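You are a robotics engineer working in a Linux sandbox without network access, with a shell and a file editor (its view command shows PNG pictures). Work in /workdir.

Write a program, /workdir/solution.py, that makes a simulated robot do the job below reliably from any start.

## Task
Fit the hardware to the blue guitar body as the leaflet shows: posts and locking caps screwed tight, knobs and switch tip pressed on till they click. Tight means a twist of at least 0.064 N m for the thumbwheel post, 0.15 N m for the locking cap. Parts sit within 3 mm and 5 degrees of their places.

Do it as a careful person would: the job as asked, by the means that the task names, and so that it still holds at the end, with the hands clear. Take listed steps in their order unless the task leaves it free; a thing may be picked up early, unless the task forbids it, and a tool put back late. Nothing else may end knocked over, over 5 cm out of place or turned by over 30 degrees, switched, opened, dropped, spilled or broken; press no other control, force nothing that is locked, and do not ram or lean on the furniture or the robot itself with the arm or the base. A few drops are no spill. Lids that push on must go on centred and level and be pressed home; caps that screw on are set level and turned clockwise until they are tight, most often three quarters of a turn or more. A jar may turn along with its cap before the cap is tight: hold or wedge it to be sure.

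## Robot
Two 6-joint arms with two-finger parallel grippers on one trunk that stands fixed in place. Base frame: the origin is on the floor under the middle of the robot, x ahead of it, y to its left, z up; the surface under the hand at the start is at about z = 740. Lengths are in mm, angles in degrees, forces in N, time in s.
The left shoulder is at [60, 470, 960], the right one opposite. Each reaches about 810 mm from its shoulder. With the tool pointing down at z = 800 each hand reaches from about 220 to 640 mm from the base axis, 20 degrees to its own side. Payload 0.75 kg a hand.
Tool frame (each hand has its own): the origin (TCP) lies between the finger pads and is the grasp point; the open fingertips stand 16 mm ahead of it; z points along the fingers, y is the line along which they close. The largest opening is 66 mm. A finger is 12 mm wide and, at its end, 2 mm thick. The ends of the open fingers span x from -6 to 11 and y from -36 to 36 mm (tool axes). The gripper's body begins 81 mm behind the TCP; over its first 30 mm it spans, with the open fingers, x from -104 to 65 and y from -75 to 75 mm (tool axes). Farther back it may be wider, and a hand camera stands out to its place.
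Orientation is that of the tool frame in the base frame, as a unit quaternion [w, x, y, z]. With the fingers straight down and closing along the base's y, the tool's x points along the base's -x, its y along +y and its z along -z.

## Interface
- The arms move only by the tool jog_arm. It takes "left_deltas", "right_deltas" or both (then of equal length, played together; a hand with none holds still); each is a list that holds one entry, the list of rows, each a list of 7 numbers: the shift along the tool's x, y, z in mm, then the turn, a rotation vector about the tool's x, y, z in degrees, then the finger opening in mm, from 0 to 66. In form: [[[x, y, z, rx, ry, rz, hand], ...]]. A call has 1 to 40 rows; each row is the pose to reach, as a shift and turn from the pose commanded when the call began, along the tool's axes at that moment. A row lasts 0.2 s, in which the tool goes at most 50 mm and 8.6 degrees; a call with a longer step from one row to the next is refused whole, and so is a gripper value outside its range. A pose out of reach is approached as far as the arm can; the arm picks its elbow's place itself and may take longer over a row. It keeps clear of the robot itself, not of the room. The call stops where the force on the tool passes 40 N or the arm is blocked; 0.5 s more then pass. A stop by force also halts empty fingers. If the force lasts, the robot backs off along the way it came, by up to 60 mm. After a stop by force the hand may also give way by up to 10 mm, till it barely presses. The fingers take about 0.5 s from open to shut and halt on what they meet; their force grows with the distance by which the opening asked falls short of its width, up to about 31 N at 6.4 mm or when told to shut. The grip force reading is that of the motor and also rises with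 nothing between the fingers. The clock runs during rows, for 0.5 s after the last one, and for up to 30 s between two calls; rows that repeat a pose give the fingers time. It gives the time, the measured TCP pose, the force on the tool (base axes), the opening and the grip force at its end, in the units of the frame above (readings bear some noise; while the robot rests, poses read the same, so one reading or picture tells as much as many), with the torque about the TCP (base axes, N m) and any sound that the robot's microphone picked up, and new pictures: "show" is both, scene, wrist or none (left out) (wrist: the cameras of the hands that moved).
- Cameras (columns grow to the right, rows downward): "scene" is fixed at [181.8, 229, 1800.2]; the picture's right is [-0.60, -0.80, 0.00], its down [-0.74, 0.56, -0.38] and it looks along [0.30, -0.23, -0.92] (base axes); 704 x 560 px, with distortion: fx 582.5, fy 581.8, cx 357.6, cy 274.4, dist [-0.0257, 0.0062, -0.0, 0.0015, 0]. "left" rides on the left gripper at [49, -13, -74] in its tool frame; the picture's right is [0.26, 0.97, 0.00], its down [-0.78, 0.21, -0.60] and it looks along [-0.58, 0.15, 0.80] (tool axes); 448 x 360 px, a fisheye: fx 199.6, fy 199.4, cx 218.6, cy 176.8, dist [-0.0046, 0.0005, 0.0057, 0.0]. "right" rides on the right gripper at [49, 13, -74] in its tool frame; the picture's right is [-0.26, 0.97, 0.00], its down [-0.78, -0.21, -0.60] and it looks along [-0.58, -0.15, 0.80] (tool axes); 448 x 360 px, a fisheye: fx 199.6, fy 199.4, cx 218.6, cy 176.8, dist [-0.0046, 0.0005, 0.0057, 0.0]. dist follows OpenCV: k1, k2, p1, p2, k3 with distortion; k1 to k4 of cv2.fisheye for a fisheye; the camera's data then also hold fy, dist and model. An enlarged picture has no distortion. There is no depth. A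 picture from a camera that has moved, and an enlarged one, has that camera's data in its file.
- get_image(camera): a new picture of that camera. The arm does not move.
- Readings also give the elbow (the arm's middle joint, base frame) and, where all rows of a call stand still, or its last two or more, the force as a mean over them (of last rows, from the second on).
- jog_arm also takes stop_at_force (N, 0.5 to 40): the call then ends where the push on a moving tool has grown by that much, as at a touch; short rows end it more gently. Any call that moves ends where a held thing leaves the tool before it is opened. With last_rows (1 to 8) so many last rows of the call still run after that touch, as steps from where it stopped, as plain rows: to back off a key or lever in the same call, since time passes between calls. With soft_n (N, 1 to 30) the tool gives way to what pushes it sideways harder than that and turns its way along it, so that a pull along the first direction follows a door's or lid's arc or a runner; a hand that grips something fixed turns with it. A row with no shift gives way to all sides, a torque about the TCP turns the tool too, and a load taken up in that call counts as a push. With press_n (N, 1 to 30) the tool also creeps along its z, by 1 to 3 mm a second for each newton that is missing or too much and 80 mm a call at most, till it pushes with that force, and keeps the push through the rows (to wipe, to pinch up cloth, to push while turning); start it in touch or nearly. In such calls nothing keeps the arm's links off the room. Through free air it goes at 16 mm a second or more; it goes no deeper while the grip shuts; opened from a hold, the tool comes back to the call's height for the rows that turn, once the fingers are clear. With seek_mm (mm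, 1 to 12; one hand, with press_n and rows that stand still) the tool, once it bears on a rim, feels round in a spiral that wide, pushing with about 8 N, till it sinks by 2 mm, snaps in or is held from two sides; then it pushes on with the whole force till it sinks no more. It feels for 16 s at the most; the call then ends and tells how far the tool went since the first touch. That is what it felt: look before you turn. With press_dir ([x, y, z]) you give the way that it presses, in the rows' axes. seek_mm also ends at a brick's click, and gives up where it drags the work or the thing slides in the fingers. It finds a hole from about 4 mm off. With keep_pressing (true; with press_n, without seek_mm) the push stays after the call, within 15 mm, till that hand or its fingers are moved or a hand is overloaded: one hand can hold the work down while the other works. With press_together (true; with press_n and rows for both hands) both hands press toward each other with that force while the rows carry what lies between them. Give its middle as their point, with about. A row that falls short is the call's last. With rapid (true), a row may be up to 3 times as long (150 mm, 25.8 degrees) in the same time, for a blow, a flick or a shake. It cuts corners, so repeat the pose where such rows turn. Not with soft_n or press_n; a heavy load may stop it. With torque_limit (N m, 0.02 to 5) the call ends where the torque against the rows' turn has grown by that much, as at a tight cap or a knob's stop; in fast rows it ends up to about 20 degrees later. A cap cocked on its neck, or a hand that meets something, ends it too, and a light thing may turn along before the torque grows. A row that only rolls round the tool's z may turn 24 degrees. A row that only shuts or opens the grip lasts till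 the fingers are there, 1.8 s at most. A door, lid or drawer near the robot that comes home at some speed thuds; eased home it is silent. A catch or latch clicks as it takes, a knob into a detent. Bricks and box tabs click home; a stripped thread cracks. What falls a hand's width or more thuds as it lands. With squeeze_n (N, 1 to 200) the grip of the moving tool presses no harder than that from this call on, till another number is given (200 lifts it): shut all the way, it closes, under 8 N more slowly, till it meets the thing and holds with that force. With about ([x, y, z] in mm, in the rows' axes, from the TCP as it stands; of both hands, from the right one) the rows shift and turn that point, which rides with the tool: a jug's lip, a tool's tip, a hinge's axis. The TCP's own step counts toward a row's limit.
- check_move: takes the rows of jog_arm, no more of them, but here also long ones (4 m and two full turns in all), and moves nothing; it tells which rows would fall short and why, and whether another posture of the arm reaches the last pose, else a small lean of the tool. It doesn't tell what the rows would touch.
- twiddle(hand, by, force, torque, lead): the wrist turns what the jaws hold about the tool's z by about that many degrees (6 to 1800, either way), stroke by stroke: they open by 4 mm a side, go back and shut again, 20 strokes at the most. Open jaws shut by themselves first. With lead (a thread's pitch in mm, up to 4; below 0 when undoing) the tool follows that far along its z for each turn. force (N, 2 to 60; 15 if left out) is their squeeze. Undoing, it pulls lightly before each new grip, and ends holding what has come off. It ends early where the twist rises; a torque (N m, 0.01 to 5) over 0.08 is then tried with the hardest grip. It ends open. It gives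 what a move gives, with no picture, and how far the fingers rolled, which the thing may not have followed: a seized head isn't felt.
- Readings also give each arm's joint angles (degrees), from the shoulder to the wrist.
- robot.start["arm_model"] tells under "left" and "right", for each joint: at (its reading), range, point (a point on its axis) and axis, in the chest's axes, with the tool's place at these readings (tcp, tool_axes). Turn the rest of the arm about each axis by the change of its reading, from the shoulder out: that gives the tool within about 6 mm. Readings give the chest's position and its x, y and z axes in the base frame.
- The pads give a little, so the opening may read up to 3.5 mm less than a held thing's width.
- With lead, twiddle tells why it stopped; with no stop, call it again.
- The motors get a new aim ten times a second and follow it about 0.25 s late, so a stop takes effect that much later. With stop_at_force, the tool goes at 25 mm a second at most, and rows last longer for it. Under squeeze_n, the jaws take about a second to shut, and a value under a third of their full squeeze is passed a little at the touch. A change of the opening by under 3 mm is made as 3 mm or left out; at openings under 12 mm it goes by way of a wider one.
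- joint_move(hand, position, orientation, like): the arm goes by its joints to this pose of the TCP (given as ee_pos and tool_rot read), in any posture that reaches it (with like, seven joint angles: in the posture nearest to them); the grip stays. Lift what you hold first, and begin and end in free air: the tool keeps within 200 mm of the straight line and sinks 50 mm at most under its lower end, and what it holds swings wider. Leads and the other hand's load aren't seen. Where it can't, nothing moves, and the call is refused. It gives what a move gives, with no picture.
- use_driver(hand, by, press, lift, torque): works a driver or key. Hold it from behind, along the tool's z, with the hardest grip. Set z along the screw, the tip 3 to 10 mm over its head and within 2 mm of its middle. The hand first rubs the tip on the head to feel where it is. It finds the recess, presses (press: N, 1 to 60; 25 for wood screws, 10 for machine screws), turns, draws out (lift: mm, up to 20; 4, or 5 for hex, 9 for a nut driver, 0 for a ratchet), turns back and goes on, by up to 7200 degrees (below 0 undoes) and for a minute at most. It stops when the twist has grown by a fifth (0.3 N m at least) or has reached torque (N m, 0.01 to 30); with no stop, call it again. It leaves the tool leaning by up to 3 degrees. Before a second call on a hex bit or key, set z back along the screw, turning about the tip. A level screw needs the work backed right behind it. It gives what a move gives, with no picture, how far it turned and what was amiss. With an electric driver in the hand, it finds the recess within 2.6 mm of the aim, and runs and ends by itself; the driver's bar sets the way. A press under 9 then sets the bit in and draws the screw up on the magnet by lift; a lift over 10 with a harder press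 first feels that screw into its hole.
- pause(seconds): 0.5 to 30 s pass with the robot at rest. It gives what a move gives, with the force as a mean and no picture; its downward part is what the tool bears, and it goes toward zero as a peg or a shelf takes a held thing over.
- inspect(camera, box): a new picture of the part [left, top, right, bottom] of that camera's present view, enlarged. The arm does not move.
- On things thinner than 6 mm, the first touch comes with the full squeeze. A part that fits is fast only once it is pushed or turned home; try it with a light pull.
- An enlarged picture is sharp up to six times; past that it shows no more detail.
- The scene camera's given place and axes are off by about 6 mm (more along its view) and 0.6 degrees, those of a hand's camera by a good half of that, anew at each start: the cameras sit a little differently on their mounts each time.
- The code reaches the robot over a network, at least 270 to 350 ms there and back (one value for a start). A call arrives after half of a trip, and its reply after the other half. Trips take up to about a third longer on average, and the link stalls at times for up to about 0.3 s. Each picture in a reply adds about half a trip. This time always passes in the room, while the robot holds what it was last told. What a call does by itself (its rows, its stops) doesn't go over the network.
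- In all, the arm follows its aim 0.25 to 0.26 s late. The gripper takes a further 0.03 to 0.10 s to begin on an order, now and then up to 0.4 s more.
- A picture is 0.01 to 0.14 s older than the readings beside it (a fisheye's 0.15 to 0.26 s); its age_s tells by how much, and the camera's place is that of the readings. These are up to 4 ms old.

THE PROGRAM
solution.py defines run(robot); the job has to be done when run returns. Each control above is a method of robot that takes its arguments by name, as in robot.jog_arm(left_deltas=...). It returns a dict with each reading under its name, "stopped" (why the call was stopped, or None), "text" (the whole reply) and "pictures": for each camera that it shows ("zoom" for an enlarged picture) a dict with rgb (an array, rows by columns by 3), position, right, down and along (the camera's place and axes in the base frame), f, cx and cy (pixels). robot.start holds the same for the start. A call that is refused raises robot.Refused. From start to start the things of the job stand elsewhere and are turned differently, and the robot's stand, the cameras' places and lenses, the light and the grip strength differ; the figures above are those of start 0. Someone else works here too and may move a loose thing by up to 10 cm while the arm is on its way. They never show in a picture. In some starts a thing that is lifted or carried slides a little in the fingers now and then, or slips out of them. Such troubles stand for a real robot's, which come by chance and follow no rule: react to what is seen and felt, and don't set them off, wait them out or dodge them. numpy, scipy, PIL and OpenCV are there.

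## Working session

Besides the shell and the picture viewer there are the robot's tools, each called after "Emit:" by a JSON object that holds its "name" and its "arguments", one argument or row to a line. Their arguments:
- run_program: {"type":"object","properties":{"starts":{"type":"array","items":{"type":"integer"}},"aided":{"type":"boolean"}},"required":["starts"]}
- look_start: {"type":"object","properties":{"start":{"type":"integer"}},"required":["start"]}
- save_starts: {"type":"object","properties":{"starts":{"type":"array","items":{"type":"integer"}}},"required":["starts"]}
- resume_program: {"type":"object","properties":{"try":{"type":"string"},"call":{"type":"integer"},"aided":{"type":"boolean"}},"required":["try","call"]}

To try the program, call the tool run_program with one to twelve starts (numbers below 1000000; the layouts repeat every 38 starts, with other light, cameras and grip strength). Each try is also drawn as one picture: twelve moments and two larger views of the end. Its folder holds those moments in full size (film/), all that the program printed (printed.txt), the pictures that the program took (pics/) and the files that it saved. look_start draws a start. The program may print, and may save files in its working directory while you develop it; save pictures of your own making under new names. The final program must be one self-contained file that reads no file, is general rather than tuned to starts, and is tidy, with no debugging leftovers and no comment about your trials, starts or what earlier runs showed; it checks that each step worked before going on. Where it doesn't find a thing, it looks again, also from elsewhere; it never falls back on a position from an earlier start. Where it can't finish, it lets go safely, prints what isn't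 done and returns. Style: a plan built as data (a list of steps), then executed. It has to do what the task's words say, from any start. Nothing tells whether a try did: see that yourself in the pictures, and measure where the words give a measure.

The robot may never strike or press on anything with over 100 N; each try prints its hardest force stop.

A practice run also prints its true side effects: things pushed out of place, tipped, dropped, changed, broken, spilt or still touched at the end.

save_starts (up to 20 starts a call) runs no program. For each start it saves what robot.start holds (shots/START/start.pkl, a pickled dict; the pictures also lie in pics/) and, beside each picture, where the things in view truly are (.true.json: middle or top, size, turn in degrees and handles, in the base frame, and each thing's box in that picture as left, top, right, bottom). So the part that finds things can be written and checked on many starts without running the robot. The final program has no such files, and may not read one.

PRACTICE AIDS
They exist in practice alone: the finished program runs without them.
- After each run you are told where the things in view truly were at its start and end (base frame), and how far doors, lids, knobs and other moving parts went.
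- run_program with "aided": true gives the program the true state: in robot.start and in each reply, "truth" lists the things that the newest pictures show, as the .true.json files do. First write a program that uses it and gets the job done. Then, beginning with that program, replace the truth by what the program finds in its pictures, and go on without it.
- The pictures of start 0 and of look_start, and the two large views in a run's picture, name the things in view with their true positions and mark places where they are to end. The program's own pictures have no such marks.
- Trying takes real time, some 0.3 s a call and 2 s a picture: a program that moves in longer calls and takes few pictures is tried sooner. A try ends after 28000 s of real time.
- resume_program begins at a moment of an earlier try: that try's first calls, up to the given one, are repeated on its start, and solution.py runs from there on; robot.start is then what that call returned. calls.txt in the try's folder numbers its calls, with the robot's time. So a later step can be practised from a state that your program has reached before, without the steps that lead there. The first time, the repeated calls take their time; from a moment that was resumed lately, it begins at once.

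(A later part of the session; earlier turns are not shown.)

View /workdir/pics/a.png

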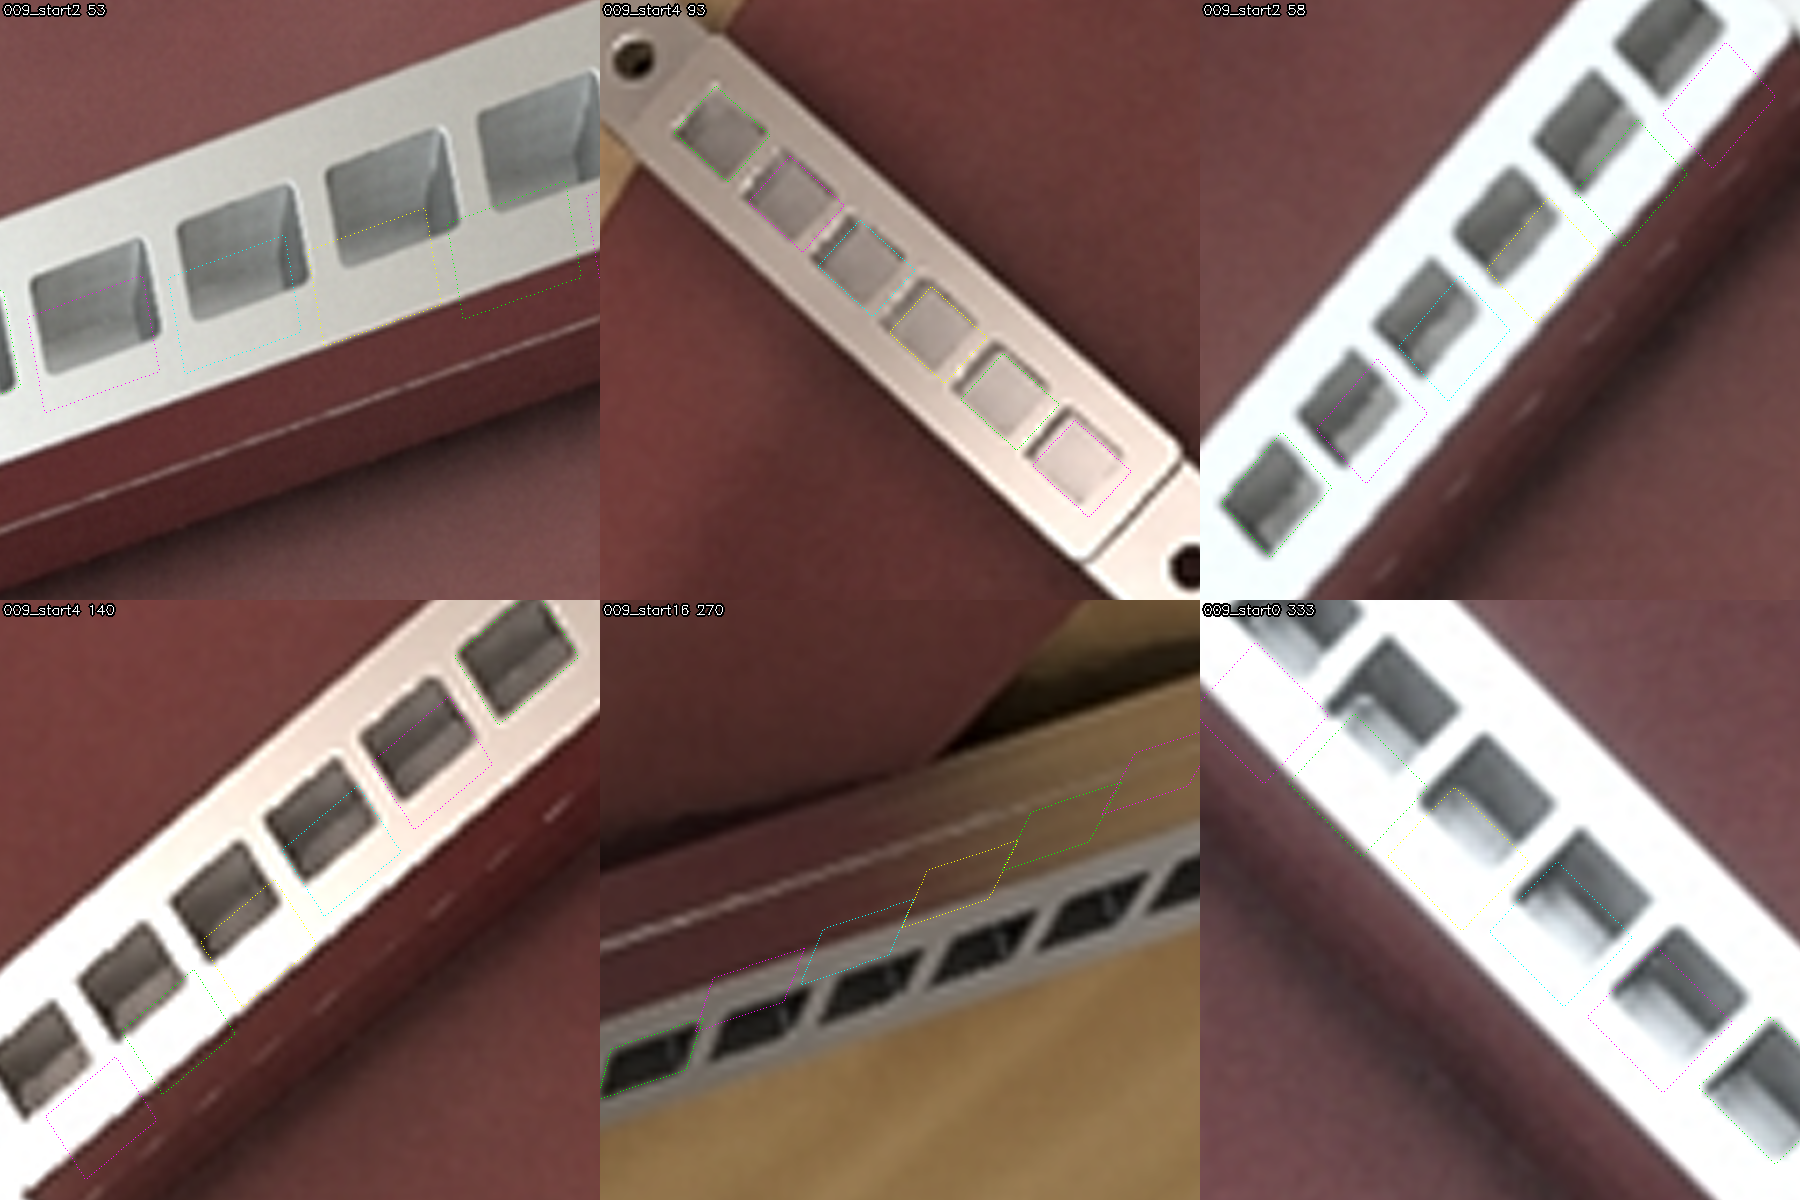

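```bash
cd /workdir && ls -la . s exp && wc -l s/*.py exp/*.py && cat build.py && cat s/k_work.py
```

```text
.:
total 303496
drwxr-xr-x 10 agent agent      4096 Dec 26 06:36 .
drwxr-xr-x 22 root  root       4096 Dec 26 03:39 ..
drwx------  3 agent agent      4096 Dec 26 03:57 .config
-rw-r--r--  1 agent agent 137305921 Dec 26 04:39 all.pkl
-rw-r--r--  1 agent agent     89654 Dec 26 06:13 bm.pkl
-rw-r--r--  1 agent agent      2619 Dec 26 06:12 bm.py
-rw-r--r--  1 agent agent    332298 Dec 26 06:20 bn.pkl
-rw-r--r--  1 agent agent      1604 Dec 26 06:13 bn.py
-rw-r--r--  1 agent agent       268 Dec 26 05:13 build.py
-rw-r--r--  1 agent agent     80254 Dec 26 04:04 cal.pkl
-rw-r--r--  1 agent agent  46536454 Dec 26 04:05 cal2.pkl
-rw-r--r--  1 agent agent      1195 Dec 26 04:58 close.pkl
-rw-r--r--  1 agent agent      3855 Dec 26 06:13 d.py
-rw-r--r--  1 agent agent      1440 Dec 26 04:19 dev.py
-rw-r--r--  1 agent agent       330 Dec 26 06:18 ed.py
drwxr-xr-x  2 agent agent      4096 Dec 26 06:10 exp
-rw-r--r--  1 agent agent      3652 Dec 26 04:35 g1.py
-rw-r--r--  1 agent agent       943 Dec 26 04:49 g10.py
-rw-r--r--  1 agent agent       727 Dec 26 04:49 g11.py
-rw-r--r--  1 agent agent      1109 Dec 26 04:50 g12.py
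-rw-r--r--  1 agent agent       854 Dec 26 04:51 g13.py
-rw-r--r--  1 agent agent      1838 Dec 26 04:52 g14.py
-rw-r--r--  1 agent agent       218 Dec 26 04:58 g15.py
-rw-r--r--  1 agent agent       343 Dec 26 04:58 g16.py
-rw-r--r--  1 agent agent      1043 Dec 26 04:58 g17.py
-rw-r--r--  1 agent agent      1906 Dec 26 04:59 g18.py
-rw-r--r--  1 agent agent      2914 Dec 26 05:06 g19.py
-rw-r--r--  1 agent agent       471 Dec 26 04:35 g2.py
-rw-r--r--  1 agent agent       561 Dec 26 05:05 g20.py
-rw-r--r--  1 agent agent       589 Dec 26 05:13 g21.py
-rw-r--r--  1 agent agent      2531 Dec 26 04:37 g3.py
-rw-r--r--  1 agent agent       474 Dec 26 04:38 g4.py
-rw-r--r--  1 agent agent      1082 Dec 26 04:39 g5.py
-rw-r--r--  1 agent agent      2521 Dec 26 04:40 g6.py
-rw-r--r--  1 agent agent      3641 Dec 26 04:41 g7.py
-rw-r--r--  1 agent agent       571 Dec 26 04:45 g8.py
-rw-r--r--  1 agent agent       891 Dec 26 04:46 g9.py
-rw-r--r--  1 agent agent       304 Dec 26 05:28 h1.py
-rw-r--r--  1 agent agent       343 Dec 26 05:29 h2.py
-rw-r--r--  1 agent agent       838 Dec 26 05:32 h3.py
-rw-r--r--  1 agent agent       665 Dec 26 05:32 h4.py
-rw-r--r--  1 agent agent       316 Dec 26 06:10 h5.py
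-rw-r--r--  1 agent agent       626 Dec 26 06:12 h6.py
-rw-r--r--  1 agent agent       340 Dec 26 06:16 h7.py
-rw-r--r--  1 agent agent       843 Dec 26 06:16 h8.py
-rw-r--r--  1 agent agent       547 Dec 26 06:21 k1.py
-rw-r--r--  1 agent agent       518 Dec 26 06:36 k10.py
-rw-r--r--  1 agent agent       600 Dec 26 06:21 k2.py
-rw-r--r--  1 agent agent       244 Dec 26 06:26 k3.py
-rw-r--r--  1 agent agent       683 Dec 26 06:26 k4.py
-rw-r--r--  1 agent agent       792 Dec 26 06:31 k5.py
-rw-r--r--  1 agent agent      1118 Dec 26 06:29 k6.py
-rw-r--r--  1 agent agent       426 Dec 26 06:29 k7.py
-rw-r--r--  1 agent agent      1289 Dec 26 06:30 k8.py
-rw-r--r--  1 agent agent       671 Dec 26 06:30 k9.py
-rw-r--r--  1 agent agent       257 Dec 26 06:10 lg.py
-rw-r--r--  1 agent agent       358 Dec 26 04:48 mkdata.py
-rw-r--r--  1 agent agent      2347 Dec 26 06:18 off.py
-rw-r--r--  1 agent agent      1082 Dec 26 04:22 offs.pkl
-rw-r--r--  1 agent agent      2040 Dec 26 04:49 outline.txt
-rw-r--r--  1 agent agent    106128 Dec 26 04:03 outline0.npy
-rw-r--r--  1 agent agent      1096 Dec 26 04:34 outline1.npy
-rw-r--r--  1 agent agent      2064 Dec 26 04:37 outline2.npy
drwxr-xr-x  2 agent agent      4096 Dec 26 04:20 pics
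-rw-r--r--  1 agent agent      2058 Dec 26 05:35 rp.py
drwxr-xr-x 37 agent agent      4096 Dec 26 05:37 runs
drwxr-xr-x  2 agent agent      4096 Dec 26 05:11 s
-rw-r--r--  1 agent agent       749 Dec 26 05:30 sh.py
drwxr-xr-x 22 agent agent      4096 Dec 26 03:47 shots
-rw-r--r--  1 agent agent     97709 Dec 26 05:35 solution.py
drwxr-xr-x  2 agent agent      4096 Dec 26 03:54 src
-rw-r--r--  1 agent agent       647 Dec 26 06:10 st.py
drwxr-xr-x  3 agent agent      4096 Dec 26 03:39 start0
-rw-r--r--  1 agent agent       674 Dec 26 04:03 t1.py
-rw-r--r--  1 agent agent      3332 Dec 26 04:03 t2.py
-rw-r--r--  1 agent agent      2925 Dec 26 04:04 t3.py
-rw-r--r--  1 agent agent       342 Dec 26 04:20 v1.py
-rw-r--r--  1 agent agent       593 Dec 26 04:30 v2.py
-rw-r--r--  1 agent agent      1383 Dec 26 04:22 v3.py
-rw-r--r--  1 agent agent      1042 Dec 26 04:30 v4.py
-rw-r--r--  1 agent agent       401 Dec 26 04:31 v5.py
-rw-r--r--  1 agent agent      1325 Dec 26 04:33 v6.py
-rw-r--r--  1 agent agent       335 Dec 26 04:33 v7.py
-rw-r--r--  1 agent agent 125904428 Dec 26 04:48 views.pkl

exp:
total 44
drwxr-xr-x  2 agent agent 4096 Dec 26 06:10 .
drwxr-xr-x 10 agent agent 4096 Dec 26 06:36 ..
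-rw-r--r--  1 agent agent 1938 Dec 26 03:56 base.py
-rw-r--r--  1 agent agent 1513 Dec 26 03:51 e1.py
-rw-r--r--  1 agent agent 1033 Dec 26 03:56 e2.py
-rw-r--r--  1 agent agent 3485 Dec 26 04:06 e3.py
-rw-r--r--  1 agent agent 1169 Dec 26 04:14 e4.py
-rw-r--r--  1 agent agent 3894 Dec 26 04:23 e5.py
-rw-r--r--  1 agent agent 5529 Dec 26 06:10 rec.py
-rw-r--r--  1 agent agent 2191 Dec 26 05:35 x1.py

s:
total 128
drwxr-xr-x  2 agent agent  4096 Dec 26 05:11 .
drwxr-xr-x 10 agent agent  4096 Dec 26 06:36 ..
-rw-r--r--  1 agent agent  2687 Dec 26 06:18 a_geometry.py
-rw-r--r--  1 agent agent  4994 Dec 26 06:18 b_shapes.py
-rw-r--r--  1 agent agent  8062 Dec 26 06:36 c_catalogue.py
-rw-r--r--  1 agent agent  7479 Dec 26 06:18 d_view.py
-rw-r--r--  1 agent agent  6263 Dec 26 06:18 e_bench.py
-rw-r--r--  1 agent agent 11385 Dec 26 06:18 e_find.py
-rw-r--r--  1 agent agent  5979 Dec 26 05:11 f_kinematics.py
-rw-r--r--  1 agent agent 13212 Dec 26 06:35 g_hand.py
-rw-r--r--  1 agent agent  3115 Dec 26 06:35 h_bench.py
-rw-r--r--  1 agent agent 10162 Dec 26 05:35 i_plan.py
-rw-r--r--  1 agent agent  9330 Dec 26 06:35 j_look.py
-rw-r--r--  1 agent agent 17637 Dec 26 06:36 k_work.py
    96 s/a_geometry.py
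    93 s/b_shapes.py
   119 s/c_catalogue.py
   138 s/d_view.py
   120 s/e_bench.py
   214 s/e_find.py
   126 s/f_kinematics.py
   239 s/g_hand.py
    67 s/h_bench.py
   180 s/i_plan.py
   166 s/j_look.py
   360 s/k_work.py
    40 exp/base.py
    37 exp/e1.py
    25 exp/e2.py
    74 exp/e3.py
    27 exp/e4.py
    78 exp/e5.py
    78 exp/rec.py
    30 exp/x1.py
  2307 total
import sys,glob
t=''.join(open(f).read() for f in sorted(glob.glob('/workdir/s/*.py')))
for a in sys.argv[1:]: t+='\n\n'+open(f'/workdir/exp/{a}.py').read()
open('/workdir/solution.py','w').write(t); compile(t,'solution.py','exec'); print(len(t.splitlines()),'lines')


# ------------------------------------------------------------------- holding

FULL_SQUEEZE = 200
SLIDES = [np.eye(6)[axis] * amount for axis, size in ((0, 3.5), (2, 3.5), (4, 15)) for amount in (size, -size)]


class Hold:
    """A part in a hand's fingers. Its seat is its pose in the tool's frame."""

    def __init__(self, hand, kind, seat):
        self.hand, self.kind, self.seat, self.width = hand, kind, seat, hand.width

    @property
    def pose(self):
        return self.hand.tool @ self.seat

    @property
    def height(self):
        return self.pose[2, 3]

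    @property
    def screen(self):
        return self.kind.screen, self.pose, 1

    def tool_for(self, place):
        return place @ inverse(self.seat)

    def view(self):
        return self.hand.zoom(ball(apply(self.pose, self.kind.middle), self.kind.radius + 8), detail=8)

    def measure(self):
        """Take the seat from a picture. The part may have slid, or be the other way up than it seemed."""
        view, kind = self.view(), self.kind
        pivot, place = view.tool @ pose(PINCH), view.tool @ self.seat
        starts = [place] + [pivot @ moved(np.eye(4), slide) @ inverse(pivot) @ place for slide in SLIDES]
        if kind.round:
            starts.append(moved_about(place, apply(place, Z * np.mean(kind.grips[0][3:5])), np.r_[0, 0, 0, 180 * place[:3, 1]]))
        same, *others = [fit([view], kind.shape, start, spread_about(pivot, start, [1.5, 0.2, 1, 2, 4, 2]),
                             2.5 * scale_at(view, place[:3, 3])) for start in starts]
        other = max(others, key=lambda found: found.score)
        self.seat = inverse(view.tool) @ (other if other.score > same.score + 0.07 else same).pose

    def measure_on(self, level):
        """Take the seat from a picture while the underside rests on a level, which settles the part's distance."""
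        view = self.view()
        place = slid(self.pose, view, level - self.height)
        found = fit([view], self.kind.shape, place, [1, 1, 0.1, 1.5, 1.5, 1.5], 1.5 * scale_at(view, place[:3, 3]))
        self.seat = inverse(view.tool) @ found.pose

    def facing(self, place, obstacles):
        """Of the poses in which the part lies as in this one, the easiest for the hand; None if there is none."""
        grasp = Grasps(inverse(self.seat)[None], np.array([self.width + 1]), np.zeros(1))
        station = Station(self.kind, place, [self.hand], grasp, watched=True, slack=15).check(obstacles)
        return station.best_place() if np.isfinite(station.costs.min()) else None

    def lower(self, level):
        """Lower the part to a level, or until something stops it."""
        hand, before = self.hand, np.inf
        while level + 0.5 < self.height < before - 1:
            before = self.height
            hand.move(*hand.line_to(raised(hand.tool, -min(before - level + 2, 7))), speed=0.3, free=False)

    def let_go(self, rise):
        hand, tool = self.hand, self.hand.tool
        hand.hold = None
        hand.move(*hand.line_to(lifted(tool, rise)), speed=0.6, grip=self.width + 1 + 2 * GAP)


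def lifted(tool, rise):
    """A tool pose drawn up so that the open fingers slide past what is between them."""
    return pose(unit(Z - tool[2, 1] * tool[:3, 1]) * rise) @ tool


# ------------------------------------------------------------------- fitting

ATTEMPTS, HOPS = 14, 20
ASIDE = unit((-0.89, 0, -0.45))        # across the camera's line of sight to the fingertips, in the tool's frame


class Fitter(Lookout):
    """Takes parts from the bench to their places."""

    def carry_out(self, step):
        """Fit a part, with as many set-downs and new tries as that takes."""
        part, failures = None, 0
        for _ in range(ATTEMPTS):
            part = part or self.choose(step, failures)
            self.spot = middle_of(part)
            try:
                if (part := self.advance(part, step)) is None:
                    return
            except Trouble as trouble:
                print(f'{step.name}: {trouble}; looking again')
                self.empty_hands()
                self.hunt(step.kind, [self.spot] * 2)
                part, failures = None, failures + 1
        raise Trouble(f'{ATTEMPTS} attempts were not enough')

    def empty_hands(self):
        """Put down whatever is still held, right where it is."""
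        for hold in [hand.hold for hand in self.hands if hand.hold]:
            hold.lower(TABLE - 30)
            hold.let_go(28)

    def choose(self, step, failures):
        """The nearest loose part for a step, or after failures each of the others in turn."""
        if not self.bench.of_kind(step.kind):
            self.hunt(step.kind, (SURVEY_POINTS + BODY_POINTS) * 2)
        parts = sorted(self.bench.of_kind(step.kind), key=lambda part: norm(middle_of(part)[:2] - step.at))
        if not parts:
            raise Trouble(f'no {step.kind.name} is to be seen')
        return parts[failures % len(parts)]

    def advance(self, part, step):
        """Take a part one leg of its way. Gives it as it lies afterwards, or None once it is fitted."""
        kind = part.kind
        try:
            transfer = plan(part, step.place(step.seat), self.hands, self.bench.obstacles(part))
        except Trouble:
            self.bench.forget(part)
            raise
        hand, tool = transfer.hand, transfer.source @ transfer.grasp
        self.travel(hand, lifted(tool, 28), opening=max(transfer.opening, 36))
        found, view = self.look_again(hand, part)
        place = nearest_alike(kind, found.pose, part.pose)
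        if angle_between(place[:3, 2], part.pose[:3, 2]) > 8 or norm(change_to(place, part.pose)[3:]) > 10:
            return found
        tool = fit([view], kind.shape, place, [2, 2, 1, 0.5, 0.5, 3], 5).pose @ inverse(part.pose) @ tool
        self.bench.forget(found)
        try:
            hold = self.pick(kind, transfer, tool)
            if not transfer.final:
                return self.set_down(hold, transfer.target @ transfer.grasp)
            return None if self.put_on(hold, step) else self.set_down(hold, tool)
        except Trouble as trouble:
            self.spot = apply(hand.tool, PINCH)
            if not hand.hold:
                raise
            print(f'{step.name}: {trouble}; putting it back')
            return self.set_down(hand.hold, tool)

    def pick(self, kind, transfer, tool):
        """Take up a part from a tool pose."""
        hand = transfer.hand
        hand.move(*hand.line_to(lifted(tool, 14)), opening=transfer.opening)
        hand.move(*hand.line_to(tool), speed=0.4)
        hand.settle(tool)
        hand.grip(0, squeeze_n=FULL_SQUEEZE)
        seat = pose((apply(inverse(hand.tool), apply(tool, PINCH)) - PINCH) * [1, 0, 1]) @ inverse(transfer.grasp)
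        hand.hold = hold = Hold(hand, kind, seat)
        if abs(hand.width - transfer.width + 1) > 4:
            hold.let_go(25)
            raise Trouble('the fingers did not get hold of it')
        hand.move(*hand.line_to(raised(hand.tool, 25)), speed=0.6)
        hold.measure()
        return hold

    def set_down(self, hold, tool):
        """Put a held part down from about this tool pose. Gives it as it lies then."""
        hand, kind = hold.hand, hold.kind
        tool = raised(tool, rise_to_rest(kind, tool @ hold.seat))
        self.travel(hand, raised(tool, 14))
        hand.move(*hand.line_to(raised(tool, 2)), speed=0.4)
        hand.sink(hand.tool[2, 3] - tool[2, 3] + 2.5, hold.seat[:3, 3])
        place = hold.pose
        hold.let_go(28)
        self.spot = place[:3, 3]
        return self.look_again(hand, Found(kind, place, 1, True))[0]

    def sight_body(self, hand, step, screens=()):
        """How the body is shifted as the hand's camera sees it, which makes up for the arm's errors."""
        view = hand.zoom(ball(step.place(0)[:3, 3], 75), [*screens, *self.bench.screens()])
        return fit([view], LANDMARKS, np.eye(4), spread_about(pose(view.eye), np.eye(4), [1, 1, 1, 0.2, 0.2, 0.2]), 7).pose

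    def sight_mate(self, hand, step, shift, screens):
        """The shift, as the thing that a step's part goes on bears it out."""
        shape, nominal, single = step.mate
        view = hand.zoom(apply(nominal, shape.points * 1.3), [*screens, *self.bench.screens(single)], detail=6)
        found = fit([view], shape, shift @ nominal, [0.5, 0.5, 0.15, 0.1, 0.1, 0.5], 1.2 * scale_at(view, nominal[:3, 3]))
        return found.pose @ inverse(nominal)

    def put_on(self, hold, step):
        """Take a held part to its place and fasten it. Tells whether the grasp allows that."""
        hand = hold.hand
        for _ in range(2):
            place = hold.facing(step.place(step.seat), self.bench.obstacles())
            if place is None:
                return False
            mouth, before = raised(place, step.mouth - step.seat), hold.seat
            hover = self.hover(step, hold.tool_for(mouth))
            self.travel(hand, hover)
            hold.measure()
            if norm(change_to(hold.seat, before)[3:]) < 8:
                break
        else:
            return False
        shift = self.sight_mate(hand, step, self.sight_body(hand, step, [hold.screen]), [hold.screen])
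        self.insert(hold, step, mouth, shift)
        step.fasten(self, hold, step, hover, shift)
        self.bench.fitted.append(Found(step.kind, step.place(step.home), 1, True))
        return True

    def hover(self, step, tool):
        """A pose above and beside a tool pose at the mouth, from which the camera sees past the part."""
        aside, height = tool[:3, :3] @ ASIDE, max(14, 30 - step.mouth)
        return pose(Z * height + aside * [1, 1, 0] * max(min(step.kind.radius, 26) + 4 - height * aside[2], 0)) @ tool

    def insert(self, hold, step, mouth, shift):
        """Lower a part onto its mate. Each landing on the rim rules out a patch of where the opening may be.

        A small part first touches the rim on purpose, which tells how far it is from the camera.
        """
        hand, level = hold.hand, (shift @ mouth)[2, 3]
        offsets = np.mgrid[-2:2:41j, -2:2:41j, 0:1].reshape(3, -1).T
        odds = np.exp(-0.5 * (norm(offsets, axis=1) / 0.45) ** 2)
        first = hold.tool_for(shift @ mouth @ pose(Y * step.rim))
        hand.move(*hand.line_to(raised(first, 14))[:-1], hand.within_reach(raised(first, 4)), speed=0.4)
        if step.rim:
            hand.settle(raised(first, 4), hold.seat[:3, 3], (0.7, 2, 3))
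            hold.lower(level - 6)
            if hold.height < level - 4.5:
                raise Trouble('it misses the rim')
            hold.measure_on(level)
            shift = self.sight_mate(hand, step, shift, [hold.screen])
        for _ in range(HOPS):
            point, target = hold.seat[:3, 3], shift @ mouth
            best = offsets[cv2.GaussianBlur(odds.reshape(41, 41), (0, 0), 10 * step.play).argmax()]
            hand.settle(hold.tool_for(pose(best - 2.5 * hand.dip(point)) @ target), point,
                        (step.play, 1.2, min(60 * step.play / step.kind.radius, 1.5)))
            hand.sink(hold.height - level + 4.5, point)
            if hold.height > level + 0.5:
                hand.sink(hold.height - level + 5.5, point)
            if hold.height < level - 0.6:
                hold.lower(level - step.mouth + step.seat)
                if hold.height < level - 0.6 * (step.mouth - step.seat):
                    return
            hold.measure_on(hold.height if step.rim or hold.height < level - 2 else level)
            shift = self.sight_mate(hand, step, shift, [hold.screen])
            tried = (hold.pose - shift @ mouth)[:3, 3] * [1, 1, 0]
            odds *= 1 - 0.85 * ramp(abs(offsets - tried).max(axis=1), step.play + 0.2, step.play - 0.1)
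            if hold.height < level - 1:
                hand.move(*hand.line_to(raised(hand.tool, level - hold.height + 2)), speed=0.3, free=False)
        hand.move(*hand.line_to(raised(hand.tool, 15)), speed=0.5)
        raise Trouble('it does not go in')

    def examine(self, hand, step, hover):
        """See from the hover pose how a part sits on its place."""
        self.travel(hand, hover, opening=max(hand.opening, 45))
        shift, shape = self.sight_body(hand, step), step.kind.shape
        view = hand.zoom(ball(apply(step.place(step.seat), step.kind.middle), step.kind.radius + 12),
                         [(BODY_BLOCK, shift, 0), *self.bench.screens()])
        starts = [shift @ step.place(level) for level in np.linspace(step.home, step.mouth, int(step.mouth - step.home) // 3 + 2)]
        found = max((fit([view], shape, start, [0.4, 0.4, 1.5, 1.5, 1.5, 1], 2 * scale_at(view, start[:3, 3]))
                     for start in starts), key=lambda found: found.score)
        return found._replace(pose=inverse(shift) @ found.pose)

    def lay(self, hold, step, hover, shift):
        hold.let_go(14)
        self.examine(hold.hand, step, hover)

    def press(self, hold, step, hover, shift):
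        """Press a part on until it clicks: in the fingers, and if that is not enough, with their tips."""
        hand, tool = hold.hand, hold.hand.tool
        hand.hold, hand.clicked = None, False
        self.bear_down(hand, hold.seat[:3, 3], (10, 15, 20))
        hold.let_go(14)
        found = self.examine(hand, step, hover)
        if not hand.clicked:
            self.tap(hand, tool, apply(shift @ found.pose, 2 * step.kind.middle), (15, 22, 29, 35))
            self.examine(hand, step, hover)

    def bear_down(self, hand, point, forces):
        """Push down harder and harder, until there is a click or the hand gives way."""
        floor = apply(hand.tool, point)[2] - 8
        for force in forces:
            if not hand.push(-Z * force, point) or hand.clicked or apply(hand.tool, point)[2] < floor:
                break
        hand.move(hand.joints, free=False)

    def tap(self, hand, tool, top, forces):
        """Press on a point with the shut fingertips."""
        tip = PINCH + X * 4 * np.sign(-tool[2, 0]) * min(abs(tool[2, 0]) / 0.2, 1)
        tool = pose(top - apply(tool, tip)) @ tool
        self.travel(hand, raised(tool, 14), opening=0)
        hand.move(*hand.line_to(raised(tool, 4)), speed=0.4)
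        hand.settle(raised(tool, 4), tip)
        hand.sink(8, tip)
        self.bear_down(hand, tip, forces)
        hand.move(*hand.line_to(raised(hand.tool, 14)), speed=0.6)

    def screw(self, hold, step, hover, shift):
        """Turn a part down in strokes, until the fingers slip on it."""
        hand, opening = hold.hand, hold.width + 1 + 2 * GAP
        hold.let_go(14)
        self.examine(hand, step, hover)
        _, tools = best_stroke(step.kind, shift @ step.place(step.home), [hand], self.bench.obstacles())
        self.travel(hand, raised(tools[0], 14), opening=opening)
        hand.move(*hand.line_to(tools[0]), speed=0.4)
        for _ in range(int(TWIST[1] / (5 * len(tools) - 5)) + 1):
            hand.settle(tools[0], within=(1.3, 1.2, 4))
            hand.move(*map(hand.model.joints, tools[1:]), free=False, grip=0, squeeze_n=TWIST[0])
            hand.move(*[hand.within_reach(raised(tool, 3)) for tool in tools[-2:0:-1]], hand.model.joints(tools[0]), grip=opening)
        hand.move(*hand.line_to(raised(hand.tool, 14)), speed=0.6)
        self.examine(hand, step, hover)


# ------------------------------------------------------------------- the plan

TWIST = [12, 2000]


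class Step(namedtuple('Step', 'kind at mouth seat home play rim mate fasten')):
    """A part and its place.

    mouth, seat, home: the heights of its underside where it meets its mate, comes to rest, and is fastened.
    play: how far off it may be and still go in. rim: how far off it lands squarely on the rim.
    mate: what it goes on.
    """

    @property
    def name(self):
        return f'{self.kind.name} at ({self.at[0]:g}, {self.at[1]:g})'

    def place(self, level):
        return pose((*self.at, level))


def on(shape, at, level=0, pair=False):
    """A mate: its shape, its pose, and the shape of which it may be a pair."""
    return joined((shape, 0, [(43, 0), (-43, 0)])) if pair else shape, pose((*at, level)), shape


PLAN = [
    Step(BLACK_PICKUP, CAVITIES[0], 0, -16, -16, 0.4, 0, on(CAVITY, CAVITIES[0]), Fitter.lay),
    Step(CREAM_PICKUP, CAVITIES[1], 0, -16, -16, 0.4, 0, on(CAVITY, CAVITIES[1]), Fitter.lay),
    Step(RING, CAVITIES[0], 10, 0, 0, 0.4, 0, on(BLACK_PICKUP.shape, CAVITIES[0], -16), Fitter.lay),
    Step(RING, CAVITIES[1], 10, 0, 0, 0.4, 0, on(CREAM_PICKUP.shape, CAVITIES[1], -16), Fitter.lay),
    *[Step(POST, at, 0.15, -6.2, -9.7, 0.5, 5, on(BUSHING, at), Fitter.screw) for at in BUSHINGS],
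    Step(BRIDGE, (0, 44), 17.3, 6.2, 6.2, 0.5, 0, on(POST.shape, (0, 44), -9.7, pair=True), Fitter.lay),
    *[Step(SADDLE, (x, 44), 18, 12, 12, 0.2, 2, on(BRIDGE.shape, (0, 44), 6.2), Fitter.lay) for x in POCKETS[::-1]],
    Step(TAILPIECE, (0, 92), 22.6, 2, 2, 0.4, 0, on(STUD, (0, 92), pair=True), Fitter.lay),
    *[Step(CAP, at, 22.6, 19.3, 14.8, 0.5, 6.5, on(STUD, at), Fitter.screw) for at in STUDS],
    *[Step(KNOB, at, 15.4, 4.7, 2.3, 0.6, 0, on(POT, at), Fitter.press) for at in POTS],
    Step(TIP, SWITCH, 15, 11.4, 8, 0.5, 3.4, on(LEVER, SWITCH), Fitter.press),
]


def run(robot):
    fitter, remaining = Fitter(robot), list(PLAN)
    try:
        fitter.prepare()
        while remaining:
            fitter.carry_out(remaining[0])
            remaining.pop(0)
    except Trouble as trouble:
        print(f'Stopped: {trouble}. Not done: ' + ', '.join(step.name for step in remaining))
    for hand in list(fitter.out):
        fitter.park(hand)
```

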